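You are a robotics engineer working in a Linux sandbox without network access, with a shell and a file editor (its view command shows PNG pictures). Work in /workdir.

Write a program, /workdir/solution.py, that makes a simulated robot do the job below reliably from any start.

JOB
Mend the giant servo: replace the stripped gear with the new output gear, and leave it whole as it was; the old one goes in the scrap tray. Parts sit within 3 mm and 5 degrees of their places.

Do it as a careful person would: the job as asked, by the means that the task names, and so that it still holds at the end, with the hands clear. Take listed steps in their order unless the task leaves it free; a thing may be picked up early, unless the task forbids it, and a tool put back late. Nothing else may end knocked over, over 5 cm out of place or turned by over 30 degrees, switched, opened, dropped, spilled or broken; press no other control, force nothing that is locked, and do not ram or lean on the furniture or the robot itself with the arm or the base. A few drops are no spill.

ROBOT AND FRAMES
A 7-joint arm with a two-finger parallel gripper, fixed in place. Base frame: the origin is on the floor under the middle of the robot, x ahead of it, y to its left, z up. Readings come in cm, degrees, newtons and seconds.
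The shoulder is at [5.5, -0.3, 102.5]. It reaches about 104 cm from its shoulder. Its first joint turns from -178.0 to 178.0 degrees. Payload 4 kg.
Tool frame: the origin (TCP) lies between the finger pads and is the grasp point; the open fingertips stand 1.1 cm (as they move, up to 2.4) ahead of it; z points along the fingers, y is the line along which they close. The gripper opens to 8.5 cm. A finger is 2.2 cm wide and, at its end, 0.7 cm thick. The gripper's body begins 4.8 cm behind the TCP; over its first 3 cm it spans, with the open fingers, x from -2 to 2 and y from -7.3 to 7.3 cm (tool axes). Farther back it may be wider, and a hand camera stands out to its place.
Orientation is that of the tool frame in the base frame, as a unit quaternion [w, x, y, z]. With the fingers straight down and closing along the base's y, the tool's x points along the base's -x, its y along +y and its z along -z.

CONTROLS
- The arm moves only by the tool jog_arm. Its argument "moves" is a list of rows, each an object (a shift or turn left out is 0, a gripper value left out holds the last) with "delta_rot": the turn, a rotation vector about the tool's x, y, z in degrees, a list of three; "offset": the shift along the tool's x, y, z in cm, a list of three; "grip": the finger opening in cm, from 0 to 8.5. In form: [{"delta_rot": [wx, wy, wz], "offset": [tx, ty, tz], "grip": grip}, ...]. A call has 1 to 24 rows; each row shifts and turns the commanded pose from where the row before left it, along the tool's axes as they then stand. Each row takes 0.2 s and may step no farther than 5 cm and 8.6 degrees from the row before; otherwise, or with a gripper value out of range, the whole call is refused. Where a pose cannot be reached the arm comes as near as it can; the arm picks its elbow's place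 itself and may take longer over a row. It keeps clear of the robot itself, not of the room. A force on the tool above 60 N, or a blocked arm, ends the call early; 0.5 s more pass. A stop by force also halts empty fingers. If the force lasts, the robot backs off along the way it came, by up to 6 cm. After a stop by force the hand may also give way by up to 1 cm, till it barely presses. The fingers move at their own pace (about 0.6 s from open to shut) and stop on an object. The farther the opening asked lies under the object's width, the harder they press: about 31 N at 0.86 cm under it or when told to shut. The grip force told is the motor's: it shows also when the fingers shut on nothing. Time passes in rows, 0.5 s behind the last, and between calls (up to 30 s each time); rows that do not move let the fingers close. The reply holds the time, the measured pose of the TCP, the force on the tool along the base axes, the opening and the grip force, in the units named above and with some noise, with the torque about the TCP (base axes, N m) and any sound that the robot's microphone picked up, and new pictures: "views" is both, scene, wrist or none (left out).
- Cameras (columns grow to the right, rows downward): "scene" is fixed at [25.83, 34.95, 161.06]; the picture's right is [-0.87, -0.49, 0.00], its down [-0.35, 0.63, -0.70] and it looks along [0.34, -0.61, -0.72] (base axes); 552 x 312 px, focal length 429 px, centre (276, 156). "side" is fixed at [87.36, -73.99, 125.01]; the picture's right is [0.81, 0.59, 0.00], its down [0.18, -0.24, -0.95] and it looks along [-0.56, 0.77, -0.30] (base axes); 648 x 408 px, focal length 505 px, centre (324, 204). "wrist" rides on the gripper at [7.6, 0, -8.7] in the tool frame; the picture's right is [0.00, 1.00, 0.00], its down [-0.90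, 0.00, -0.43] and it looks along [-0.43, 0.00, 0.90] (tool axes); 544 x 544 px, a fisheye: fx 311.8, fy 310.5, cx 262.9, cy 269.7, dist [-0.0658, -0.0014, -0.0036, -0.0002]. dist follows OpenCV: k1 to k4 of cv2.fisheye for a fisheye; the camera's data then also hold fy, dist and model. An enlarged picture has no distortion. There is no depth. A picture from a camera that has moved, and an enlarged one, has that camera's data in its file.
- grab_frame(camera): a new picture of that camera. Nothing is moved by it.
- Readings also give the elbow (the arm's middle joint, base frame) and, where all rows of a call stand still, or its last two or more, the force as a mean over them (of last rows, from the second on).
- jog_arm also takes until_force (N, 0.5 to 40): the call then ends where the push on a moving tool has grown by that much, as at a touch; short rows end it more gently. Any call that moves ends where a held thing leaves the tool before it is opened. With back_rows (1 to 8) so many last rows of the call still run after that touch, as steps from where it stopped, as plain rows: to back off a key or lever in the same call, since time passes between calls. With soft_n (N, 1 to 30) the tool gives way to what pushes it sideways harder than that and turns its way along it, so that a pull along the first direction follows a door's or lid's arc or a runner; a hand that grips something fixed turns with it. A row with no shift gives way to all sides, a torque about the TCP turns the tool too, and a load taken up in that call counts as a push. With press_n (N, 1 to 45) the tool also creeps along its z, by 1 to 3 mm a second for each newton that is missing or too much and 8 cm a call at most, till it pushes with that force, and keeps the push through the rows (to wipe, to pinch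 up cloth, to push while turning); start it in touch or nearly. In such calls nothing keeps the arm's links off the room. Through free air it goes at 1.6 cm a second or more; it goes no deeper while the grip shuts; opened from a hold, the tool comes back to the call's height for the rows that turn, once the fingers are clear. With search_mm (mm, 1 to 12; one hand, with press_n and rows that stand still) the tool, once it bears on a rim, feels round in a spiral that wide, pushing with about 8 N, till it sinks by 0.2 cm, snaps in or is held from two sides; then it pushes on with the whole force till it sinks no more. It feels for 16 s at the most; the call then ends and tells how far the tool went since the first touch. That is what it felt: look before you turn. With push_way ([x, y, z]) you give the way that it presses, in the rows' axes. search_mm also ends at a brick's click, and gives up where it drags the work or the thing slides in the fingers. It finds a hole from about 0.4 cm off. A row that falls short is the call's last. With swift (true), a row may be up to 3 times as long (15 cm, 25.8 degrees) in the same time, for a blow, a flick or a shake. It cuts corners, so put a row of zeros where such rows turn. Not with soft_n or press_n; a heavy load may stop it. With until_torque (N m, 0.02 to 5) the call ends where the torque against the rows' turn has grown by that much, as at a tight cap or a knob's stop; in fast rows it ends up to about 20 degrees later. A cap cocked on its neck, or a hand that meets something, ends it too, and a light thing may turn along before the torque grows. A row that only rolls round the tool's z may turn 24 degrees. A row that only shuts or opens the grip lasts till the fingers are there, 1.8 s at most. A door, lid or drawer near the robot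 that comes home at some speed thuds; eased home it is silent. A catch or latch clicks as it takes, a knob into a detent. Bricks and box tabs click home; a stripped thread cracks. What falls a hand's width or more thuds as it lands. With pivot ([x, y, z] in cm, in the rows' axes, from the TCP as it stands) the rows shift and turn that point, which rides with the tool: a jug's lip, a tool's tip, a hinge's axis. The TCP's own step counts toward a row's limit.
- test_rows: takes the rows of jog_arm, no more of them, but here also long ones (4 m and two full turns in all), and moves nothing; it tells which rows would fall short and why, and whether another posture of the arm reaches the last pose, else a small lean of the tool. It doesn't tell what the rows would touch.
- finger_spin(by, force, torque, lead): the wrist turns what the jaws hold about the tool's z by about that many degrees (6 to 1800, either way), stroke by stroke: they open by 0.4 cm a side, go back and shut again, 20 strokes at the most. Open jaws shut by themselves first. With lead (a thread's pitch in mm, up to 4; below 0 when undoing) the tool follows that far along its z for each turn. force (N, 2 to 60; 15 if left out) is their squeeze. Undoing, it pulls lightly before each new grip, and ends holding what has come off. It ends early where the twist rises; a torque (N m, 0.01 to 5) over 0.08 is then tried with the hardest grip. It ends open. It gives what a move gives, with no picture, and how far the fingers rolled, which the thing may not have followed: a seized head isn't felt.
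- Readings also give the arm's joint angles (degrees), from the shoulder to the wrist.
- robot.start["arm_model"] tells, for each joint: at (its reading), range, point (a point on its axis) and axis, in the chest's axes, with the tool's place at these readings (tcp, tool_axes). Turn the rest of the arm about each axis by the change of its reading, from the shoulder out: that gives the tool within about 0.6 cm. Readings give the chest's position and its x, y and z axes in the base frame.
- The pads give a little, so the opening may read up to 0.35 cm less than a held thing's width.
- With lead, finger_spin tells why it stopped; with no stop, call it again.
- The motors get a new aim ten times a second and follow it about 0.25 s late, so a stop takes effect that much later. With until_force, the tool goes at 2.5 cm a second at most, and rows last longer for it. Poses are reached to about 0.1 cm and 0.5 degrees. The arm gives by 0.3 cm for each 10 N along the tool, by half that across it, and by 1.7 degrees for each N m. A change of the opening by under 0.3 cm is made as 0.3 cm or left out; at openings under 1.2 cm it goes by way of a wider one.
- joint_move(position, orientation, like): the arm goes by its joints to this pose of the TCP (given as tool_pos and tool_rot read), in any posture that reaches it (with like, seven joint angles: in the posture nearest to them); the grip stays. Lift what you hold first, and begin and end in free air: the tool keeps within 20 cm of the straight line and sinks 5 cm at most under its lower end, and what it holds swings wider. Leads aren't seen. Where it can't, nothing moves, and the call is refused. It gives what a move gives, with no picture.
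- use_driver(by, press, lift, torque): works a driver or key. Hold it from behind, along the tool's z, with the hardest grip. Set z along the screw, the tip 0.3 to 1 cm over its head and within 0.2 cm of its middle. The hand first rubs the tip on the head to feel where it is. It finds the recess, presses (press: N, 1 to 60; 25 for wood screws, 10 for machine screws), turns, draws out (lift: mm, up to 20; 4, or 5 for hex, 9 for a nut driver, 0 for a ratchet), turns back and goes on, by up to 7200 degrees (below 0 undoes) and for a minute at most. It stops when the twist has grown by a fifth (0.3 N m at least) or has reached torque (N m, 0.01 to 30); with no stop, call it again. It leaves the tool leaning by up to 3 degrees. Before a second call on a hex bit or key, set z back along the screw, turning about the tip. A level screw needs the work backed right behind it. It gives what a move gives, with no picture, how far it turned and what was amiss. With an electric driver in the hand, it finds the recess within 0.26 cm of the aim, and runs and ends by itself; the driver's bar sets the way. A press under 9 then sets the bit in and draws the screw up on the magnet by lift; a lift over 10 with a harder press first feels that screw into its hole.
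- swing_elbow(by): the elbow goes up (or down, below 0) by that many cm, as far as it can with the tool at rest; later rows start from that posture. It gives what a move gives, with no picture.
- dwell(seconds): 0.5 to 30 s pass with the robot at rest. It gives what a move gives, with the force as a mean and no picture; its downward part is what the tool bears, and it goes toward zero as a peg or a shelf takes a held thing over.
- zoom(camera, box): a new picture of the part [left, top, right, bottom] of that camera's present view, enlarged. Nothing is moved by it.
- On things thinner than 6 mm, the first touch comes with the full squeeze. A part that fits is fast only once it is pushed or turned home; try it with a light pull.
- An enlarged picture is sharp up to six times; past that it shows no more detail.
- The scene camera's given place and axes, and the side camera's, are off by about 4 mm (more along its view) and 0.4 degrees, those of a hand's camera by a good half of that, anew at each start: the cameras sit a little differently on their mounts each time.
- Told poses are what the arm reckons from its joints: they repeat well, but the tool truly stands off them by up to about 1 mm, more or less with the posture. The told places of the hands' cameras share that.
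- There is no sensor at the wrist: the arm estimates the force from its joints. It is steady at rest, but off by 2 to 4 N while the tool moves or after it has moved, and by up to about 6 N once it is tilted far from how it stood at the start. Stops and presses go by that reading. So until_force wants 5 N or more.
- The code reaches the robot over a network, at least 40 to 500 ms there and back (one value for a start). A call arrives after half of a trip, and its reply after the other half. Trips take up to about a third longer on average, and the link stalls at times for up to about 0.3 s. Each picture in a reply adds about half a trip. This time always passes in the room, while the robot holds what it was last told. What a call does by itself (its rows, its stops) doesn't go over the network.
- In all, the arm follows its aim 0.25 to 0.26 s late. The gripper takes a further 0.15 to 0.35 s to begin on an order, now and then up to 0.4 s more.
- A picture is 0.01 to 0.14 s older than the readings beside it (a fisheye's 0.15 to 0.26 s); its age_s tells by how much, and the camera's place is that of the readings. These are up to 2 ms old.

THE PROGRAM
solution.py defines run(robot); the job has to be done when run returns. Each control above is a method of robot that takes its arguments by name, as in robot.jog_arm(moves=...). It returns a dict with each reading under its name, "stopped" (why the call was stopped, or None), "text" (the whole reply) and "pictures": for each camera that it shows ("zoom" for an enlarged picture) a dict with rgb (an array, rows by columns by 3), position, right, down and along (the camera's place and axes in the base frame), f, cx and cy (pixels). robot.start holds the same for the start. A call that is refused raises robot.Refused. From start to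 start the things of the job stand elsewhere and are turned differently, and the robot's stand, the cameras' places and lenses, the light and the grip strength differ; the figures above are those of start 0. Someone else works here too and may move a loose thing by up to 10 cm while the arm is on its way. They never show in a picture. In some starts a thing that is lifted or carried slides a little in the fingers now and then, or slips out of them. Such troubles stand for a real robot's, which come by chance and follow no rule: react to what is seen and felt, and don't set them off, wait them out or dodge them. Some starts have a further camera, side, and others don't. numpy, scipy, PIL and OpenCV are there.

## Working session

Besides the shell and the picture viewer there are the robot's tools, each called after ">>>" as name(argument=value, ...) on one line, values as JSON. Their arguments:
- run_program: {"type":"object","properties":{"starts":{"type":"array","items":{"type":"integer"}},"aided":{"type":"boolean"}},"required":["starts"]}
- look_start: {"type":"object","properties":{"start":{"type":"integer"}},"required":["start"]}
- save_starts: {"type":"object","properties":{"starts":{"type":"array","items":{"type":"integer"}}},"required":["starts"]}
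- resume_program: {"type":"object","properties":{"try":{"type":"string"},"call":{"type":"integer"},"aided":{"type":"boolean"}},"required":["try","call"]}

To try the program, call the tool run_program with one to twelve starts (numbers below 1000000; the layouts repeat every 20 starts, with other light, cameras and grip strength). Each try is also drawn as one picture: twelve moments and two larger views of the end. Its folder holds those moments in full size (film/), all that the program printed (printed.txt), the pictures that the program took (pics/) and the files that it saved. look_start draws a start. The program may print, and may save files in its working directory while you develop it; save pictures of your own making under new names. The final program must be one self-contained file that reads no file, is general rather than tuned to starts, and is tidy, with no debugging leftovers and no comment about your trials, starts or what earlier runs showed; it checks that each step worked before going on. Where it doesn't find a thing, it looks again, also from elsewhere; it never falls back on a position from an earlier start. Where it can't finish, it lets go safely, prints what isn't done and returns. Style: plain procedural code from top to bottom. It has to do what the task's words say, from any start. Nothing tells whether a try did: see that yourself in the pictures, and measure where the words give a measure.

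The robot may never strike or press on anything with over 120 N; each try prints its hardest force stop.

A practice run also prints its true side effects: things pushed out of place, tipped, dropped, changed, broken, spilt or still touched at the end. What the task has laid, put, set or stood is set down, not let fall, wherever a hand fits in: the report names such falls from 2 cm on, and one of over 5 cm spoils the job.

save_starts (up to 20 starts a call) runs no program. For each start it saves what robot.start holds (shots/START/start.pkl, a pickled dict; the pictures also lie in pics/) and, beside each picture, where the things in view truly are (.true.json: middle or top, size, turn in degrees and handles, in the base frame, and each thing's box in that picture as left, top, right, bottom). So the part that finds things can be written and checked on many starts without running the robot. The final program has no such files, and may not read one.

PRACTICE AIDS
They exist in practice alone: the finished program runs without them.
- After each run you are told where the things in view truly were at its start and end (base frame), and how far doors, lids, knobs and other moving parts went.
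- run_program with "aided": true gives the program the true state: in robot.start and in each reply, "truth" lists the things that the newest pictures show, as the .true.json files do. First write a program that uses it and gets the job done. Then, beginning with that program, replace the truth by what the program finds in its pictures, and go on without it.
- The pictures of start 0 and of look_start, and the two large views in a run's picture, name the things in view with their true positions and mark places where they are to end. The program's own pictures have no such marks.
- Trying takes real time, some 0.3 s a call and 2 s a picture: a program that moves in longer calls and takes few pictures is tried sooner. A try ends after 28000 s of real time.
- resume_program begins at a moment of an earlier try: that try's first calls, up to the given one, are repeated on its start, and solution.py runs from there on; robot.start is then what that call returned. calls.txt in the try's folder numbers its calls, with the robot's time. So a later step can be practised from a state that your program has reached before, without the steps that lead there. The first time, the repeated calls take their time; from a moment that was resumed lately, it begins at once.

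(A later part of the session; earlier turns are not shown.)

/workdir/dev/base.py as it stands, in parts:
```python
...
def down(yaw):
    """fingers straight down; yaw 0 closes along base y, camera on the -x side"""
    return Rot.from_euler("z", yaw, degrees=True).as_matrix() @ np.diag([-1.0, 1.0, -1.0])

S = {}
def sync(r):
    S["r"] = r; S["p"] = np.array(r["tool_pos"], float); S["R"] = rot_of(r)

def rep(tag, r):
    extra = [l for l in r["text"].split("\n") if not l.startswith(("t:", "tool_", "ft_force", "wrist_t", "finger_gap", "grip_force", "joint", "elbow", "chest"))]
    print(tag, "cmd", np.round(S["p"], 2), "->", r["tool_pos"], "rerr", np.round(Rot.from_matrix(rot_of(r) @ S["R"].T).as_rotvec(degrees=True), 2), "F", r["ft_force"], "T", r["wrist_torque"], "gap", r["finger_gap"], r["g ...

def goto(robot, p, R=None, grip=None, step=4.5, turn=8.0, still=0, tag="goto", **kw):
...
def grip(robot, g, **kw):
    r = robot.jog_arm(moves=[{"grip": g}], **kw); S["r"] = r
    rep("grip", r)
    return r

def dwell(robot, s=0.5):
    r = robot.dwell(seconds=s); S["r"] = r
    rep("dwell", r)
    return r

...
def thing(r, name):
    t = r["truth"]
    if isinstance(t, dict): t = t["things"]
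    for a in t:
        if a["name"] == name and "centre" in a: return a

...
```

>>> resume_program(try="004_start0", call=150, aided=true)

```text
start 0: the program ran to its end; ended at 311 s after 125 calls; force stops 0; side effects: none; picture: runs/005_start0/film.png
truly, at the start (base frame, cm): output gear middle [55.1, -5.6, 86.7], turned 136.0 degrees; gear cover middle [64.0, -2.5, 92.5], turned -90.0 degrees; output arm middle [64.0, -4.1, 94.7], turned -90.0 degrees; scrap tray top [66.5, -16.0, 86.4], turned -90.0 degrees; vice screw bar middle [42.5, -33.0, 90.6], turned to 0.0 degrees (shut 0.0, open -200.0); vice jaw middle [50.0, -33.0, 93.0], slid to 0.0 (shut 0.0, open 8.0)
truly, at the end (base frame, cm): output gear middle [64.0, -4.1, 93.0], turned 136.0 degrees; gear cover middle [64.0, -2.5, 92.7], turned -90.0 degrees; output arm middle [64.0, -4.1, 94.9], turned -89.0 degrees; stripped gear middle [66.5, -16.0, 87.1], turned -90.0 degrees; scrap tray top [66.5, -16.0, 86.4], turned -90.0 degrees; scrap tray middle [66.5, -16.0, 87.0], turned -90.0 degrees; bench scale tare button middle [78.9, -7.0, 87.9], slid to -0.0 (shut 0.0, open 0.2); spare part peg middle [66.5, 10.0, 87.2], turned -90.0 degrees; flux brush middle [78.8, -16.5, 86.4], turned 90.0 degrees; bench scale middle [87.5, -1.5, 86.9], turned -90.0 degrees; test servo lead middle [81.4, 11.8, 86.1]; green splitter board middle [85.0, -16.0, 86.7], turned -90.0 degrees; servo horn middle [81.9, 18.8, 90.1], turned to 20.0 degrees (shut -62.0, open 62.0); soldering iron middle [87.7, -26.0, 90.3], turned -90.0 degrees; black test servo middle [81.5, 20.0, 87.9], turned -90.0 degrees; vice jaw middle [50.0, -33.0, 93.0], slid to 0.0 (shut 0.0, open 8.0)
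truly, parts that move: vice screw bar turns from 0 (shut) to -200 (open) degrees: 0 at the start, 0 to 0 on the way, 0 at the end; vice jaw slides from 0 (shut) to 80 (open) mm: 0 at the start, 0 to 0 on the way, 0 at the end; bench scale tare button slides from 0 (shut) to 2 (open) mm: -0 at the start, -0 to -0 on the way, -0 at the end; servo horn turns from -62 (shut) to 62 (open) degrees: 20 at the start, 20 to 20 on the way, 20 at the end; aileron trim knob turns from -90 (shut) to 90 (open) degrees: -0 at the start, -0 to -0 on the way, -0 at the end; tester knob turns from -120 (shut) to 120 (open) degrees: -0 at the start, -0 to -0 on the way, -0 at the end
, -90.0, 1)
up cmd [64.  -4.1 98.5] -> [64.07, -4.19, 98.49] rerr [-0.   -0.23 -0.23] F [-0.5, 0.3, 0.2] T [-0.14, -0.29, -0.1] gap 1.6 30.8 t 292.8  []
hover cmd [64.25 -4.1  98.5 ] -> [64.3, -4.22, 98.5] rerr [ 0.11 -0.11 -0.11] F [-0.6, -0.2, -0.3] T [-0.07, -0.23, -0.2] gap 1.6 30.9 t 293.8  []
  ins cmd [64.25 -4.1  96.  ] -> [64.27, -4.15, 97.68] rerr [ 0.11 -0.11 -0.11] F [-0.2, -0.2, 1.0] T [-0.08, -0.13, 0.23] gap 1.6 30.9 t 295.9 stopped in row 8: th []
      ([64.2, -4.2, 95.5], -90.0, 1)
up cmd [64.  -4.1 98.5] -> [64.0, -4.18, 98.49] rerr [ 0.11 -0.23 -0.11] F [-0.8, -0.4, 1.0] T [-0.03, -0.17, -0.1] gap 1.6 31.1 t 296.8  []
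  ins cmd [64.  -4.1 96. ] -> [64.07, -4.16, 97.44] rerr [ 0.11 -0.11 -0.11] F [-0.5, 0.4, 0.6] T [-0.19, -0.23, -0.03] gap 1.6 30.9 t 299.2 stopped in row 9: th []
press cmd [64.   -4.1  97.32] -> [64.06, -4.13, 97.37] rerr [ 0.11 -0.11 -0.11] F [-0.2, 0.1, 1.0] T [-0.22, -0.21, -0.04] gap 1.6 30.6 t 300.1  []
press cmd [64.  -4.1 97.2] -> [64.05, -4.14, 97.25] rerr [ 0.11 -0.11 -0.11] F [0.3, 0.6, 0.7] T [-0.23, -0.17, -0.02] gap 1.6 30.8 t 301.1  []
press cmd [64.   -4.1  97.08] -> [64.05, -4.13, 97.16] rerr [ 0.11 -0.11 -0.11] F [-0.6, 1.4, 1.5] T [-0.31, -0.26, -0.02] gap 1.6 31.1 t 302.1  []
press cmd [64.   -4.1  96.96] -> [64.05, -4.14, 97.03] rerr [ 0.11 -0.11 -0.11] F [-0.5, 1.7, 1.7] T [-0.36, -0.25, -0.03] gap 1.6 31.0 t 303.1  []
press cmd [64.   -4.1  96.84] -> [64.05, -4.13, 96.97] rerr [-0.   -0.23 -0.11] F [-0.4, 1.8, 3.7] T [-0.35, -0.28, -0.03] gap 1.6 30.7 t 304.0  []
press cmd [64.   -4.1  96.72] -> [64.05, -4.13, 96.97] rerr [-0.   -0.23 -0.11] F [-0.7, 1.8, 5.6] T [-0.35, -0.29, -0.02] gap 1.6 30.8 t 305.0  []
press cmd [64.  -4.1 96.6] -> [64.05, -4.13, 96.96] rerr [ 0.11 -0.34 -0.11] F [-1.2, 2.0, 7.0] T [-0.34, -0.28, -0.03] gap 1.6 30.8 t 306.0  []
press cmd [64.   -4.1  96.48] -> [64.05, -4.13, 96.96] rerr [ 0.11 -0.34 -0.11] F [-1.4, 1.9, 8.4] T [-0.33, -0.25, -0.03] gap 1.6 30.8 t 306.9  []
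      ([64.0, -4.1, 94.9], -90.0, 1)
ease cmd [64.   -4.1  97.38] -> [64.04, -4.15, 97.45] rerr [ 0.11 -0.11 -0.11] F [-0.7, 0.8, 1.2] T [-0.04, -0.07, 0.11] gap 1.6 30.8 t 308.0  []
grip cmd [64.   -4.1  97.38] -> [64.05, -4.15, 97.45] rerr [ 0.11 -0.11 -0.11] F [-1.2, -0.2, 1.1] T [-0.1, -0.25, 0.11] gap 2.96 0.0 t 309.2  []
goto cmd [ 64.   -4.1 104. ] -> [64.05, -4.2, 104.03] rerr [ 0.11 -0.11 -0.11] F [0.3, 0.4, -0.7] T [0.01, -0.26, -0.12] gap 2.96 0.0 t 310.5  []
      ([64.0, -4.1, 94.9], -89.0, 0)
```

```bash
cd /workdir; grep -vE "^    \{|^up" runs/005_start0/printed.txt | sed 's/ T \[[^]]*\]//; s/rerr \[[^]]*\]//' | cut -c1-150
```

```text
hover cmd [64.1 -4.1 98.3] -> [64.11, -4.08, 98.25]  F [0.7, -0.3, -0.2] gap 1.41 31.0 t 138.2  []
  ins cmd [64.1 -4.1 94.9] -> [64.04, -4.11, 95.4]  F [-0.8, 0.0, 0.7] gap 1.41 31.5 t 142.3 stopped in row 17: t []
      ([64.0, -4.1, 93.0], 136.0, 0)
hover cmd [64.  -4.  98.3] -> [63.96, -4.03, 98.28]  F [-0.9, -0.4, -0.3] gap 1.41 30.5 t 144.8  []
  ins cmd [64.  -4.  94.9] -> [64.04, -4.09, 95.38]  F [-0.2, -1.3, 0.8] gap 1.41 31.1 t 148.9 stopped in row 17: t []
      ([64.0, -4.1, 93.0], 136.0, 0)
hover cmd [64.   -3.95 98.3 ] -> [64.06, -4.0, 98.33]  F [0.1, -0.7, 0.1] gap 1.41 30.7 t 151.3  []
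  ins cmd [64.   -3.95 94.9 ] -> [64.03, -4.1, 95.39]  F [-0.2, -1.1, 0.2] gap 1.41 31.5 t 155.4 stopped in row 17: t []
      ([64.0, -4.1, 93.0], 136.0, 0)
hover cmd [63.85 -4.1  98.3 ] -> [63.89, -4.13, 98.26]  F [0.8, -0.1, 0.0] gap 1.41 30.4 t 157.8  []
  ins cmd [63.85 -4.1  94.9 ] -> [63.97, -4.13, 95.39]  F [-0.2, 0.3, 1.1] gap 1.41 30.6 t 162.0 stopped in row 17: t []
      ([64.0, -4.1, 93.0], 136.0, 0)
hover cmd [64.  -4.3 98.3] -> [64.02, -4.38, 98.31]  F [-0.5, 0.9, -0.3] gap 1.41 30.9 t 164.5  []
  ins cmd [64.  -4.3 94.9] -> [64.05, -4.4, 97.99]  F [-1.1, 0.3, 1.0] gap 1.41 31.0 t 166.0 stopped in row 5: th []
      ([64.0, -4.4, 95.6], 136.0, 0)
hover cmd [64.25 -4.1  98.3 ] -> [64.27, -4.19, 98.31]  F [-0.3, 0.3, 0.7] gap 1.41 30.9 t 167.9  []
  ins cmd [64.25 -4.1  94.9 ] -> [64.27, -4.19, 97.98]  F [-0.7, 0.0, 1.2] gap 1.41 30.9 t 169.4 stopped in row 5: th []
      ([64.3, -4.2, 95.6], 136.0, 0)
  ins cmd [64.  -4.1 94.9] -> [64.05, -4.14, 95.4]  F [-0.8, -0.3, 2.2] gap 1.41 30.9 t 174.9 stopped in row 18: t []
grip cmd [64.  -4.1 95.4] -> [64.05, -4.15, 95.4]  F [-0.8, -0.5, 1.7] gap 2.59 0.1 t 176.0  []
      ([64.0, -4.1, 93.0], 136.0, 0)
goto cmd [ 56.8  11.9 100. ] -> [56.77, 11.82, 99.96]  F [-0.5, 0.5, -0.3] gap 5.47 0.0 t 179.1  []
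goto cmd [56.8 11.9 89.4] -> [56.83, 11.85, 89.31]  F [-1.4, 1.5, -0.1] gap 5.47 0.1 t 181.0  []
grip cmd [56.8 11.9 89.4] -> [56.83, 11.85, 89.32]  F [-1.4, 1.6, -0.2] gap 3.39 30.7 t 182.7  []
goto cmd [ 56.8  11.9 100. ] -> [56.78, 11.82, 99.97]  F [-0.4, 0.3, -0.7] gap 3.39 30.7 t 184.5  []
goto cmd [ 64.   -2.5 100. ] -> [64.01, -2.57, 99.96]  F [-0.3, -0.1, -1.6] gap 3.39 30.7 t 186.2  []
      ([64.0, -2.5, 98.2], -90.0, 0)
hover cmd [64.  -2.5 99. ] -> [63.97, -2.53, 98.97]  F [-0.9, 0.6, -0.8] gap 3.39 30.8 t 187.3  []
  ins cmd [64.  -2.5 93.5] -> [64.02, -2.55, 94.44]  F [-0.4, -0.1, 0.4] gap 3.39 30.6 t 193.0 stopped in row 24: t []
      ([64.0, -2.5, 92.7], -90.0, 0)
hover cmd [64.1 -2.5 99. ] -> [64.15, -2.57, 98.92]  F [0.1, -0.3, 0.9] gap 3.39 30.8 t 195.6  []
  ins cmd [64.1 -2.5 93.5] -> [64.12, -2.59, 95.33]  F [-0.5, 0.4, 0.4] gap 3.39 30.3 t 200.5 stopped in row 21: t []
      ([64.1, -2.5, 93.5], -90.0, 0)
hover cmd [64.  -2.4 99. ] -> [64.04, -2.46, 99.03]  F [-0.8, -1.0, -0.5] gap 3.39 30.8 t 202.9  []
  ins cmd [64.  -2.4 93.5] -> [64.04, -2.4, 95.41]  F [-0.2, -0.1, 0.2] gap 3.39 30.9 t 207.6 stopped in row 20: t []
      ([64.0, -2.3, 93.6], -90.0, 0)
hover cmd [64.   -2.35 99.  ] -> [64.08, -2.39, 99.01]  F [0.2, -0.2, 0.0] gap 3.39 31.3 t 210.1  []
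  ins cmd [64.   -2.35 93.5 ] -> [64.05, -2.51, 95.28]  F [0.1, -1.2, 0.0] gap 3.39 30.8 t 214.8 stopped in row 21: t []
      ([64.0, -2.4, 93.5], -90.0, 0)
hover cmd [63.85 -2.5  99.  ] -> [63.9, -2.55, 99.06]  F [-0.2, -0.4, 0.1] gap 3.39 31.2 t 217.3  []
  ins cmd [63.85 -2.5  93.5 ] -> [63.99, -2.6, 94.46]  F [0.8, 0.8, 0.6] gap 3.39 30.7 t 223.9 stopped in row 3: th []
      ([64.0, -2.5, 92.7], -90.0, 0)
hover cmd [64.  -2.7 99. ] -> [64.05, -2.84, 98.95]  F [0.6, 0.3, 0.1] gap 3.39 30.9 t 226.6  []
  ins cmd [64.  -2.7 93.5] -> [64.09, -2.75, 95.38]  F [0.0, 1.0, 2.4] gap 3.39 30.8 t 231.6 stopped in row 22: t []
      ([64.1, -2.7, 93.6], -90.0, 0)
hover cmd [64.25 -2.5  99.  ] -> [64.25, -2.62, 98.89]  F [-1.0, 0.0, -0.6] gap 3.39 30.8 t 234.0  []
  ins cmd [64.25 -2.5  93.5 ] -> [64.28, -2.6, 95.44]  F [-0.3, 0.6, 2.0] gap 3.39 30.5 t 238.6 stopped in row 20: t []
      ([64.3, -2.5, 93.6], -90.0, 0)
  ins cmd [64.  -2.5 93.5] -> [64.05, -2.61, 94.46]  F [-0.9, -0.1, 0.3] gap 3.39 30.3 t 245.9 stopped in row 24: t []
press cmd [64.   -2.5  94.34] -> [64.06, -2.61, 94.45]  F [-0.7, -0.2, 2.3] gap 3.39 30.6 t 246.8  []
press cmd [64.   -2.5  94.22] -> [64.06, -2.61, 94.45]  F [-1.0, -0.1, 4.0] gap 3.39 31.1 t 247.8  []
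press cmd [64.  -2.5 94.1] -> [64.06, -2.62, 94.45]  F [-1.7, 0.2, 6.8] gap 3.39 31.0 t 248.8  []
press cmd [64.   -2.5  93.98] -> [64.06, -2.62, 94.44]  F [-2.0, 0.1, 8.4] gap 3.39 30.8 t 249.7  []
press cmd [64.   -2.5  93.86] -> [64.06, -2.62, 94.44]  F [-2.2, 0.3, 9.9] gap 3.39 30.6 t 250.7  []
press cmd [64.   -2.5  93.74] -> [64.06, -2.62, 94.44]  F [-2.7, 0.2, 11.6] gap 3.39 30.8 t 251.7  []
press cmd [64.   -2.5  93.62] -> [64.06, -2.63, 94.44]  F [-3.0, 0.5, 12.9] gap 3.39 30.5 t 252.7  []
press cmd [64.  -2.5 93.5] -> [64.06, -2.63, 94.44]  F [-3.2, 0.6, 14.5] gap 3.39 30.7 t 253.7  []
      ([64.0, -2.5, 92.6], -90.0, 0)
ease cmd [64.  -2.5 94.4] -> [64.06, -2.63, 94.45]  F [-0.8, -0.2, 2.7] gap 3.39 31.0 t 254.8  []
grip cmd [64.  -2.5 94.4] -> [64.04, -2.62, 94.33]  F [-0.7, 0.2, 0.1] gap 5.47 0.0 t 255.9  []
goto cmd [ 64.   -2.5 100. ] -> [64.03, -2.65, 99.97]  F [-0.7, 0.2, -0.8] gap 5.47 0.0 t 257.2  []
goto cmd [ 72.1   5.6 100. ] -> [72.11, 5.54, 99.95]  F [-0.7, 0.7, 0.1] gap 3.01 0.0 t 260.4  []
goto cmd [72.1   5.6  88.85] -> [72.15, 5.52, 88.84]  F [-0.7, 0.8, 1.1] gap 3.01 0.1 t 262.4  []
grip cmd [72.1   5.6  88.85] -> [72.15, 5.52, 88.82]  F [-0.7, 0.9, 1.2] gap 1.6 30.9 t 263.5  []
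goto cmd [ 72.1   5.6 100. ] -> [72.14, 5.52, 100.02]  F [-1.0, 0.5, -1.1] gap 1.6 30.6 t 265.3  []
goto cmd [ 64.   -4.1 100. ] -> [64.02, -4.19, 99.94]  F [-0.9, 1.0, 0.7] gap 1.6 30.8 t 266.8  []
      ([64.0, -4.2, 97.8], -90.0, 1)
hover cmd [64.  -4.1 98.5] -> [63.98, -4.14, 98.5]  F [-1.2, -1.0, 1.5] gap 1.6 31.2 t 267.9  []
  ins cmd [64.  -4.1 96. ] -> [64.02, -4.16, 96.99]  F [-0.4, -0.6, 1.8] gap 1.6 30.5 t 270.8 stopped in row 12: t []
      ([64.0, -4.1, 94.9], -90.0, 1)
hover cmd [64.1 -4.1 98.5] -> [64.13, -4.12, 98.44]  F [-0.7, -0.6, -0.4] gap 1.6 30.9 t 272.9  []
  ins cmd [64.1 -4.1 96. ] -> [64.16, -4.12, 97.55]  F [-2.5, 0.4, -0.1] gap 1.6 30.7 t 275.0 stopped in row 8: th []
      ([64.1, -4.1, 95.4], -90.0, 1)
hover cmd [64.  -4.  98.5] -> [64.08, -4.05, 98.53]  F [-0.7, 0.1, -0.6] gap 1.6 30.6 t 276.9  []
  ins cmd [64. -4. 96.] -> [64.05, -4.09, 97.0]  F [-0.2, -0.8, 2.0] gap 1.6 30.8 t 279.8 stopped in row 11: t []
      ([64.0, -4.1, 94.9], -90.0, 1)
hover cmd [64.   -3.95 98.5 ] -> [64.08, -4.02, 98.45]  F [-0.7, 0.7, -0.9] gap 1.6 30.1 t 281.8  []
  ins cmd [64.   -3.95 96.  ] -> [64.03, -4.06, 97.52]  F [-1.7, 0.3, 0.3] gap 1.6 30.7 t 283.9 stopped in row 7: th []
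      ([64.0, -4.1, 95.4], -90.0, 1)
hover cmd [63.85 -4.1  98.5 ] -> [63.93, -4.19, 98.47]  F [-1.3, -0.1, 0.4] gap 1.6 30.8 t 285.7  []
  ins cmd [63.85 -4.1  96.  ] -> [63.95, -4.12, 97.52]  F [1.3, 0.0, 0.7] gap 1.6 30.8 t 287.9 stopped in row 8: th []
      ([63.9, -4.1, 95.4], -90.0, 1)
hover cmd [64.  -4.3 98.5] -> [64.06, -4.3, 98.53]  F [-0.4, -1.0, 0.2] gap 1.6 31.0 t 289.7  []
  ins cmd [64.  -4.3 96. ] -> [64.06, -4.32, 97.64]  F [-0.8, 0.3, 1.5] gap 1.6 30.4 t 291.9 stopped in row 8: th []
      ([64.0, -4.3, 95.5], -90.0, 1)
hover cmd [64.25 -4.1  98.5 ] -> [64.3, -4.22, 98.5]  F [-0.6, -0.2, -0.3] gap 1.6 30.9 t 293.8  []
  ins cmd [64.25 -4.1  96.  ] -> [64.27, -4.15, 97.68]  F [-0.2, -0.2, 1.0] gap 1.6 30.9 t 295.9 stopped in row 8: th []
      ([64.2, -4.2, 95.5], -90.0, 1)
  ins cmd [64.  -4.1 96. ] -> [64.07, -4.16, 97.44]  F [-0.5, 0.4, 0.6] gap 1.6 30.9 t 299.2 stopped in row 9: th []
press cmd [64.   -4.1  97.32] -> [64.06, -4.13, 97.37]  F [-0.2, 0.1, 1.0] gap 1.6 30.6 t 300.1  []
press cmd [64.  -4.1 97.2] -> [64.05, -4.14, 97.25]  F [0.3, 0.6, 0.7] gap 1.6 30.8 t 301.1  []
press cmd [64.   -4.1  97.08] -> [64.05, -4.13, 97.16]  F [-0.6, 1.4, 1.5] gap 1.6 31.1 t 302.1  []
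press cmd [64.   -4.1  96.96] -> [64.05, -4.14, 97.03]  F [-0.5, 1.7, 1.7] gap 1.6 31.0 t 303.1  []
press cmd [64.   -4.1  96.84] -> [64.05, -4.13, 96.97]  F [-0.4, 1.8, 3.7] gap 1.6 30.7 t 304.0  []
press cmd [64.   -4.1  96.72] -> [64.05, -4.13, 96.97]  F [-0.7, 1.8, 5.6] gap 1.6 30.8 t 305.0  []
press cmd [64.  -4.1 96.6] -> [64.05, -4.13, 96.96]  F [-1.2, 2.0, 7.0] gap 1.6 30.8 t 306.0  []
press cmd [64.   -4.1  96.48] -> [64.05, -4.13, 96.96]  F [-1.4, 1.9, 8.4] gap 1.6 30.8 t 306.9  []
      ([64.0, -4.1, 94.9], -90.0, 1)
ease cmd [64.   -4.1  97.38] -> [64.04, -4.15, 97.45]  F [-0.7, 0.8, 1.2] gap 1.6 30.8 t 308.0  []
grip cmd [64.   -4.1  97.38] -> [64.05, -4.15, 97.45]  F [-1.2, -0.2, 1.1] gap 2.96 0.0 t 309.2  []
goto cmd [ 64.   -4.1 104. ] -> [64.05, -4.2, 104.03]  F [0.3, 0.4, -0.7] gap 2.96 0.0 t 310.5  []
      ([64.0, -4.1, 94.9], -89.0, 0)
```

```bash
cd /workdir; grep -E " 24[4-7]\.[0-9] s" runs/005_start0/calls.txt; cat dev/base.py > solution.py; cat >> solution.py <<'EOF'

def run(robot):
    sync(robot.start)
    S["R"] = down(90); S["p"] = np.array([64, -2.5, 94.46])
    sh = np.array([64, -4.1, 0]); cv = np.array([64, -2.5, 0])
    def show(n):
        r = robot.grab_frame(camera="side"); a = thing(r, n); print("     ", a and (a["centre"], a["yaw"], a["tilt"], a["foot_top_z"]))
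    for k in range(9):
        r = goto(robot, S["p"] - [0, 0, 0.3], still=1, tag="press")
        if "click" in r["text"]: break
    show("gear cover")
    goto(robot, cv + [0, 0, r["tool_pos"][2]], still=1, tag="ease")
    grip(robot, 5.5)
    goto(robot, cv + [0, 0, 100], step=2)
    show("gear cover")
    goto(robot, [72.1, 5.6, 100], down(180), grip=3)
    goto(robot, [72.1, 5.6, 88.85], step=2, still=1)
    grip(robot, 0)
    goto(robot, [72.1, 5.6, 100], step=2)
    goto(robot, sh + [0, 0, 100], still=1)
    show("output arm")
    goto(robot, sh + [0.13, 0, 98.5], still=1, tag="hover")
    goto(robot, sh + [0.13, 0, 96], step=0.2, until_force=6, tag="  ins")
    for f in (8, 14, 20, 26, 32):
        r = robot.jog_arm(moves=[{"offset": [0, 0, 0]}] * 8, press_n=f); rep("press_n %d" % f, r)
        show("output arm")
        if "click" in r["text"]: break
    dwell(robot)
    r = robot.jog_arm(moves=[{"offset": [0, 0, -0.3]}]); rep("back .3", r)
    r = robot.jog_arm(moves=[{"offset": [0, 0, -0.3]}]); rep("back .3", r)
    r = robot.jog_arm(moves=[{"offset": [0, 0, -0.3]}]); rep("back .3", r)
    grip(robot, 3)
    r = robot.jog_arm(moves=[{"offset": [0, 0, -4]}]*2); rep("back 8", r)
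    show("output arm")
EOF
```

```text
215 245.9 s jog_arm
216 246.8 s jog_arm
217 247.8 s jog_arm
```

>>> resume_program(try="005_start0", call=215, aided=true)

```text
start 0: the program ran to its end; ended at 289 s after 39 calls; force stops 0; side effects: none; picture: runs/006_start0/film.png
truly, at the start (base frame, cm): output gear middle [55.1, -5.6, 86.7], turned 136.0 degrees; gear cover middle [64.0, -2.5, 92.5], turned -90.0 degrees; output arm middle [64.0, -4.1, 94.7], turned -90.0 degrees; scrap tray top [66.5, -16.0, 86.4], turned -90.0 degrees; vice screw bar middle [42.5, -33.0, 90.6], turned to 0.0 degrees (shut 0.0, open -200.0); vice jaw middle [50.0, -33.0, 93.0], slid to 0.0 (shut 0.0, open 8.0)
truly, at the end (base frame, cm): gear cover middle [64.0, -2.5, 92.5], turned -90.0 degrees; output arm middle [64.0, -4.1, 94.9], turned -97.0 degrees; stripped gear middle [66.5, -16.0, 87.1], turned -90.0 degrees; scrap tray top [66.5, -16.0, 86.4], turned -90.0 degrees; scrap tray middle [66.5, -16.0, 87.0], turned -90.0 degrees; bench scale tare button middle [78.9, -7.0, 87.9], slid to -0.0 (shut 0.0, open 0.2); spare part peg middle [66.5, 10.0, 87.2], turned -90.0 degrees; flux brush middle [78.8, -16.5, 86.4], turned 90.0 degrees; bench scale middle [87.5, -1.5, 86.9], turned -90.0 degrees; test servo lead middle [81.4, 11.8, 86.1]; green splitter board middle [85.0, -16.0, 86.7], turned -90.0 degrees; servo horn middle [81.9, 18.8, 90.1], turned to 20.0 degrees (shut -62.0, open 62.0); soldering iron middle [87.7, -26.0, 90.3], turned -90.0 degrees; black test servo middle [81.5, 20.0, 87.9], turned -90.0 degrees; vice jaw middle [50.0, -33.0, 93.0], slid to 0.0 (shut 0.0, open 8.0); test servo plug middle [88.3, 12.5, 86.1],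 turned -37.0 degrees
truly, parts that move: vice screw bar turns from 0 (shut) to -200 (open) degrees: 0 at the start, 0 to 0 on the way, 0 at the end; vice jaw slides from 0 (shut) to 80 (open) mm: 0 at the start, 0 to 0 on the way, 0 at the end; bench scale tare button slides from 0 (shut) to 2 (open) mm: -0 at the start, -0 to -0 on the way, -0 at the end; servo horn turns from -62 (shut) to 62 (open) degrees: 20 at the start, 20 to 20 on the way, 20 at the end; aileron trim knob turns from -90 (shut) to 90 (open) degrees: -0 at the start, -0 to -0 on the way, -0 at the end; tester knob turns from -120 (shut) to 120 (open) degrees: -0 at the start, -0 to -0 on the way, -0 at the end
.1] gap 1.6 30.7 t 266.4  []
goto cmd [ 64.   -4.1 100. ] -> [63.96, -4.19, 99.98] rerr [ 0.11 -0.11 -0.11] F [-1.8, -0.3, 1.5] T [-0.06, -0.4, 0.02] gap 1.6 31.1 t 267.8  []
      ([63.9, -4.2, 97.8], -90.0, 1, [97.1, 98.5])
hover cmd [64.13 -4.1  98.5 ] -> [64.17, -4.17, 98.52] rerr [ 0.11 -0.11 -0.11] F [-0.9, -0.1, 0.3] T [-0.04, -0.34, -0.1] gap 1.6 30.8 t 268.9  []
  ins cmd [64.13 -4.1  96.  ] -> [64.19, -4.17, 97.6] rerr [ 0.11 -0.11 -0.11] F [-1.2, -0.1, 1.5] T [-0.21, -0.23, 0.06] gap 1.6 31.3 t 271.0 stopped in row 8: th []
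press_n 8 cmd [64.13 -4.1  97.6 ] -> [64.18, -4.18, 97.6] rerr [ 0.11 -0.23 -0.11] F [-1.9, 0.0, 7.1] T [-0.21, -0.22, 0.07] gap 1.6 31.1 t 273.2  []
      ([64.1, -4.2, 95.4], -90.0, 1, [94.8, 96.1])
press_n 14 cmd [64.13 -4.1  97.6 ] -> [64.2, -4.19, 97.5] rerr [ 0.23 -0.46 -0.11] F [-3.4, 0.6, 13.9] T [-0.24, -0.19, 0.08] gap 1.6 30.4 t 275.5  []
      ([64.1, -4.2, 95.4], -91.0, 9, [94.3, 96.4])
press_n 20 cmd [64.13 -4.1  97.6 ] -> [64.24, -4.12, 97.05] rerr [ 0.23 -0.8   0.  ] F [-1.9, 1.9, 19.0] T [0.0, -0.03, 0.01] gap 1.6 31.1 t 277.8  []
      ([64.2, -4.1, 95.1], -92.0, 19, [93.6, 96.7])
press_n 26 cmd [64.13 -4.1  97.6 ] -> [64.28, -4.12, 96.52] rerr [ 0.23 -0.92 -0.11] F [-5.6, 1.6, 26.5] T [0.12, -0.15, -0.03] gap 1.6 30.7 t 280.1  []
      ([64.2, -4.1, 95.1], -93.0, 18, [93.6, 96.6])
press_n 32 cmd [64.13 -4.1  97.6 ] -> [64.27, -4.12, 96.5] rerr [ 0.23 -1.15 -0.11] F [-7.2, 1.9, 32.4] T [0.12, -0.14, -0.01] gap 1.6 30.3 t 282.4  []
      ([64.1, -4.1, 95.1], -93.0, 18, [93.6, 96.6])
dwell cmd [64.13 -4.1  97.6 ] -> [64.27, -4.12, 96.49] rerr [ 0.23 -1.15 -0.11] F [-7.2, 1.9, 32.2] T [0.12, -0.13, -0.02] gap 1.6 30.6 t 283.6  []
back .3 cmd [64.13 -4.1  97.6 ] -> [64.27, -4.12, 96.49] rerr [ 0.11 -1.03  0.  ] F [-5.2, 1.6, 28.0] T [0.06, -0.31, -0.15] gap 1.6 30.4 t 284.4  []
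back .3 cmd [64.13 -4.1  97.6 ] -> [64.28, -4.12, 96.49] rerr [ 0.11 -0.92  0.  ] F [-5.3, 0.9, 23.8] T [0.07, -0.35, -0.12] gap 1.6 30.7 t 285.1  []
back .3 cmd [64.13 -4.1  97.6 ] -> [64.28, -4.12, 96.49] rerr [ 0.11 -0.8   0.  ] F [-4.1, 0.4, 19.4] T [0.09, -0.39, -0.12] gap 1.6 30.7 t 285.9  []
grip cmd [64.13 -4.1  97.6 ] -> [64.28, -4.12, 96.49] rerr [ 0.11 -0.92  0.  ] F [-0.1, -0.4, 1.2] T [-0.11, -0.28, 0.04] gap 2.96 0.0 t 287.5  []
back 8 cmd [64.13 -4.1  97.6 ] -> [64.19, -4.2, 103.22] rerr [-0.   -0.23  0.  ] F [-1.1, 0.0, 1.1] T [-0.09, -0.31, 0.01] gap 2.96 0.1 t 288.6  []
      ([64.0, -4.1, 94.9], -97.0, 0, [94.2, 95.5])
```

```bash
cd /workdir; grep -vE "^    \{|^up" runs/006_start0/printed.txt | sed 's/ T \[[^]]*\]//; s/rerr \[[^]]*\]//' | cut -c1-250 | head -16
```

```text
press cmd [64.   -2.5  94.16] -> [64.05, -2.62, 94.44]  F [-1.5, 0.1, 4.2] gap 3.39 30.5 t 246.9  []
press cmd [64.   -2.5  93.86] -> [64.05, -2.62, 94.43]  F [-2.4, 0.5, 8.9] gap 3.39 31.0 t 247.8  []
press cmd [64.   -2.5  93.56] -> [64.05, -2.62, 94.43]  F [-3.4, 0.8, 13.3] gap 3.39 30.9 t 248.8  []
press cmd [64.   -2.5  93.26] -> [64.04, -2.63, 94.42]  F [-4.6, 1.0, 17.8] gap 3.39 31.0 t 249.8  []
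press cmd [64.   -2.5  92.96] -> [64.02, -2.58, 94.31]  F [-4.7, 2.6, 21.4] gap 3.39 31.2 t 250.7  ['heard: snap']
press cmd [64.   -2.5  92.66] -> [64.02, -2.58, 94.31]  F [-4.9, 2.5, 25.7] gap 3.39 30.1 t 251.7  []
press cmd [64.   -2.5  92.36] -> [64.02, -2.58, 94.3]  F [-6.3, 2.7, 30.0] gap 3.39 30.8 t 252.7  []
press cmd [64.   -2.5  92.06] -> [64.0, -2.6, 94.23]  F [-7.8, 2.5, 33.6] gap 3.39 31.1 t 253.7  []
press cmd [64.   -2.5  91.76] -> [64.0, -2.62, 93.89]  F [-7.3, 1.9, 32.8] gap 3.39 30.7 t 254.6  []
      ([64.0, -2.5, 92.5], -90.0, 0, [91.0, 94.1])
ease cmd [64.   -2.5  93.89] -> [64.01, -2.62, 93.89]  F [-1.3, 0.1, 0.7] gap 3.39 30.6 t 255.7  []
grip cmd [64.   -2.5  93.89] -> [64.01, -2.62, 93.89]  F [-0.4, -0.7, -0.1] gap 5.47 0.1 t 256.9  []
goto cmd [ 64.   -2.5 100. ] -> [64.02, -2.61, 100.02]  F [-0.5, -0.3, -0.2] gap 5.47 0.0 t 258.2  []
      ([64.0, -2.5, 92.5], -90.0, 0, [91.0, 94.1])
goto cmd [ 72.1   5.6 100. ] -> [72.12, 5.48, 99.94]  F [-0.1, -0.2, 0.7] gap 3.01 0.0 t 261.3  []
goto cmd [72.1   5.6  88.85] -> [72.2, 5.5, 88.91]  F [-0.6, 1.2, 0.8] gap 3.01 0.1 t 263.4  []
```

```bash
cd /workdir; cat > dev/collect.py <<'EOF'
import numpy as np, cv2, pickle
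from scipy.spatial.transform import Rotation as Rot
S = {}; LOG = []
def rz(a): return Rot.from_euler("z", a, degrees=True).as_matrix()
def wrap(a): return (a + 180) % 360 - 180
def rot_of(r):
    w, x, y, z = r["tool_rot"]
    return Rot.from_quat([x, y, z, w]).as_matrix()
def hand(psi): return rz(psi) @ np.diag([1.0, -1.0, -1.0])
def az(p): return np.degrees(np.arctan2(p[1], p[0] - 6))
def head(R): return np.degrees(np.arctan2(R[0, 1], -R[1, 1]))
def note(tag, r):
    ex = [l[:120] for l in r["text"].split("\n") if not l.startswith(("t:", "tool_", "ft_force", "wrist_t", "finger_gap", "grip_force", "joint", "elbow", "chest", "mean", "stopped in"))]
    if ex or r["stopped"] or tag[0] == "!": print(tag, r["tool_pos"], r["ft_force"], r["finger_gap"], r["t"], (r["stopped"] or "")[:110], ex)
def goto(robot, p, R=None, grip=None, step=4.0, turn=8.0, still=0, tag="goto", **kw):
    p0, R0 = S["p"], S["R"]; p = np.array(p, float)
    if R is None: R = R0
    j7 = S["r"]["joint angles"][6]
    now = j7 + wrap(head(R0) - az(p0) - j7)
    dpsi = az(p) + wrap(head(R) - az(p)) - az(p0) - now
    rv = Rot.from_matrix((rz(dpsi) @ R0).T @ R).as_rotvec(degrees=True)
    n = int(max(1, np.ceil(np.linalg.norm(p - p0) / step), np.ceil((abs(dpsi) + np.linalg.norm(rv)) / turn)))
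    Rs = [rz(dpsi * i / n) @ R0 @ Rot.from_rotvec(rv * i / n, degrees=True).as_matrix() for i in range(n + 1)]
    rows = []
    for i in range(n):
        row = {"offset": (Rs[i].T @ (p - p0) / n).tolist(), "delta_rot": Rot.from_matrix(Rs[i].T @ Rs[i + 1]).as_rotvec(degrees=True).tolist()}
        if grip is not None: row["grip"] = grip
        rows.append(row)
    rows += [{"offset": [0, 0, 0]}] * still
    for i in range(0, len(rows), 24):
        r = robot.jog_arm(moves=rows[i:i + 24], **kw); S["r"] = r
        note(tag, r)
        if r["stopped"]: break
    S["p"], S["R"] = p, R
    if r["stopped"] or "out of reach" in r["text"]:
        S["p"] = np.array(r["tool_pos"]); 
        if abs(dpsi) > 1: S["R"] = rot_of(r)
    return r
def grip(robot, g):
    r = robot.jog_arm(moves=[{"grip": g}]); S["r"] = r; note("grip", r); return r
def project(c, P):
    d = np.atleast_2d(P) - c["position"]
    x, y, z = d @ c["right"], d @ c["down"], d @ c["along"]
    rr = np.hypot(x, y) + 1e-12; th = np.arctan2(rr, z); k = c["dist"]
    td = th * (1 + k[0] * th**2 + k[1] * th**4 + k[2] * th**6 + k[3] * th**8)
    return np.stack([c["cx"] + c["f"] * td * x / rr, c["cy"] + c["fy"] * td * y / rr], -1)
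T = {}
def keep(tag, r):
    LOG.append((tag, r))
    for a in r["truth"]:
        if "centre" in a and a["name"] in ("output gear", "gear cover", "output arm", "stripped gear", "scrap tray", "spare part peg"):
            o = T.get(a["name"])
            if o and a["name"] != S.get("held") and (np.linalg.norm(np.subtract(o["centre"], a["centre"])) > 0.25 or abs(o["tilt"] - a["tilt"]) > 3): print("MOVED", tag, a["name"], o["centre"], o["yaw"], o["tilt"], "->", a["centre"], a["yaw"], a["tilt"], r["t"])
            T[a["name"]] = a
def shot(robot, tag, P=None, half=3):
    r = robot.grab_frame(camera="wrist"); keep(tag + ".full", r)
    if P is None: return
    c = r["pictures"]["wrist"]; u, v = project(c, P)[0]
    h = max(45, half * 312 / np.linalg.norm(P - c["position"]))
    keep(tag, robot.zoom(camera="wrist", box=[int(max(0, u - h)), int(max(0, v - h)), int(min(544, u + h)), int(min(544, v + h))]))
def C(n): return np.array(T[n]["centre"])
def inhand(tag):
    a = T[S["held"]]; R = rot_of(S["r"])
    print("  inhand", tag, S["held"], np.round(R.T @ (a["centre"] - np.array(S["r"]["tool_pos"])), 1), "yaw", round(wrap(a["yaw"] - head(R))), "tilt", a["tilt"], "gap", S["r"]["finger_gap"])
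def best(p, psi): return min((psi, psi + 180), key=lambda a: abs(wrap(a - az(p))) + (0.1 if a != psi else 0) - (60 if a == psi else 0))
def pick(robot, n, psi, dz, op, half, tag):
    goto(robot, [*S["p"][:2], 102])
    goto(robot, [*C(n)[:2], 102], hand(psi), grip=op); shot(robot, tag + ".high", C(n), half)
    goto(robot, C(n) + [0, 0, dz + 4.5] if C(n)[2] < 90 and n != "output gear" or C(n)[2] > 90 else [*C(n)[:2], 98], still=1); shot(robot, tag + ".hover", C(n), half)
    goto(robot, [*C(n)[:2], S["p"][2]])
    goto(robot, C(n) + [0, 0, dz], step=1.5, still=1)
    grip(robot, 0); S["held"] = n; shot(robot, tag + ".gripped", C(n), half); inhand("gripped")
    goto(robot, S["p"] + [0, 0, 2], step=0.4); goto(robot, [*S["p"][:2], 102], step=2)
    shot(robot, tag + ".lifted", S["p"] - [0, 0, dz], half); inhand("lifted")
def place(robot, xy, z, op, tag):
    goto(robot, [*xy, 102], step=3); shot(robot, tag + ".carried"); inhand("carried")
    goto(robot, [*xy, z + 1], step=2); goto(robot, [*xy, z - 1], step=0.25, until_force=6, tag="place")
    grip(robot, op); shot(robot, tag + ".placed"); S["held"] = None; goto(robot, [*xy, 102], step=2)
def fit_on(robot, home, psi, dz, rise, op, half, force, tag):
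    n = S["held"]
    goto(robot, home + [0, 0, dz + rise + 2], hand(psi), step=3)
    goto(robot, home + [0, 0, dz + rise], step=1, still=1); shot(robot, tag + ".over", S["p"] - [0, 0, dz], half); inhand("over")
    goto(robot, S["p"] + [*(home - C(n))[:2], 0], still=1)
    r = goto(robot, S["p"] - [0, 0, rise + 1], step=0.25, until_force=6, tag="!ins")
    shot(robot, tag + ".on", home, half); print("   at", T[n]["centre"], T[n]["yaw"], T[n]["tilt"])
    if force and C(n)[2] < home[2] + 0.35:
        r = robot.jog_arm(moves=[{"offset": [0, 0, 0]}] * 12, press_n=force); note("!press", r)
        r = robot.jog_arm(moves=[{"offset": [0, 0, 0]}] * 10, press_n=2); note("!ease", r); S["p"] = np.array(r["tool_pos"])
    grip(robot, op); shot(robot, tag + ".home", home, half); S["held"] = None; goto(robot, S["p"] + [0, 0, 5], step=2)
def run(robot):
    try: job(robot)
    finally: pickle.dump(LOG, open("log.pkl", "wb"))
def job(robot):
    r = robot.start; S.update(r=r, p=np.array(r["tool_pos"]), R=rot_of(r)); keep("start", r)
    cov, arm, sy = C("gear cover"), C("output arm"), T["gear cover"]["yaw"]
    pa, pc = best(cov, sy + 90), best(cov, sy)
    goto(robot, [*(cov[:2] - rz(pa)[:2, 0] * 0), 118], hand(pa), still=1, tag="!over"); print(S["r"]["joint angles"]); shot(robot, "overview", cov, 22)
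    for k, psi in enumerate((pa, pa + (60 if wrap(pc - pa) < 0 else -60), pc)):
        goto(robot, cov + [0, 0, 11], hand(psi), still=1); shot(robot, "servo%d" % k, cov + rz(sy) @ [0, -1, -3], 7)
    spots = [cov + rz(sy) @ [x, y, 0] for x, y in ((-13, -7), (-20, -7), (-20, 1), (-27, -6), (-20, 8), (-27, 2), (12, -6), (-12, 8))]
    spots = [s for s in spots if all(np.linalg.norm((s - C(n))[:2]) > 7.5 for n in ("output gear", "spare part peg") if n in T)]
    s1 = spots[0]; s2 = next(s for s in spots if np.linalg.norm(s - s1) > 9)
    pick(robot, "output arm", pa, 2.1, 3.2, 3.3, "arm"); place(robot, s1[:2], 88.8, 3.2, "arm")
    pick(robot, "gear cover", pc, 1.8, 5.5, 4, "cover"); place(robot, s2[:2], 89.3, 5.5, "cover")
    goto(robot, cov + [0, 0, 8], hand(pc), still=1); shot(robot, "open", cov - [0, 0, 2], 7)
    old = C("stripped gear")
    pick(robot, "stripped gear", pc, 2.45, 2.8, 2, "old"); goto(robot, [*C("scrap tray")[:2], 102]); shot(robot, "tray", C("scrap tray"), 6); place(robot, C("scrap tray")[:2], 89.6, 2.6, "old")
    d = rz(-sy) @ (C("output gear") - cov)
    pg = pc if abs(d[0]) > 6 else (sy + 90 if d[1] > 0 else sy - 90)
    if abs(wrap(pg - az(cov))) > 150: pg += 180
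    pick(robot, "output gear", pg, 2.45, 2.8, 2, "new")
    if T["output gear"]["tilt"] < 5: fit_on(robot, old, pc, 2.45, 3.0, 2.6, 2, 0, "new")
    else: place(robot, spots[-1][:2], 89.4, 3, "new")
    pick(robot, "gear cover", pc, 1.8, 5.5, 4, "cover2"); fit_on(robot, cov, pc, 1.8, 4.5, 5.5, 4, 26, "cover2")
    pick(robot, "output arm", pa, 2.1, 3.2, 3.3, "arm2"); fit_on(robot, arm, pa, 2.1, 1.5, 3.2, 3.3, 26, "arm2")
    goto(robot, cov + [0, 0, 11], still=1); shot(robot, "end", cov, 7)
    print("END", {k: (v["centre"], v["yaw"], v["tilt"]) for k, v in T.items()})
EOF
cp dev/collect.py solution.py
```

```text
(no output)
```

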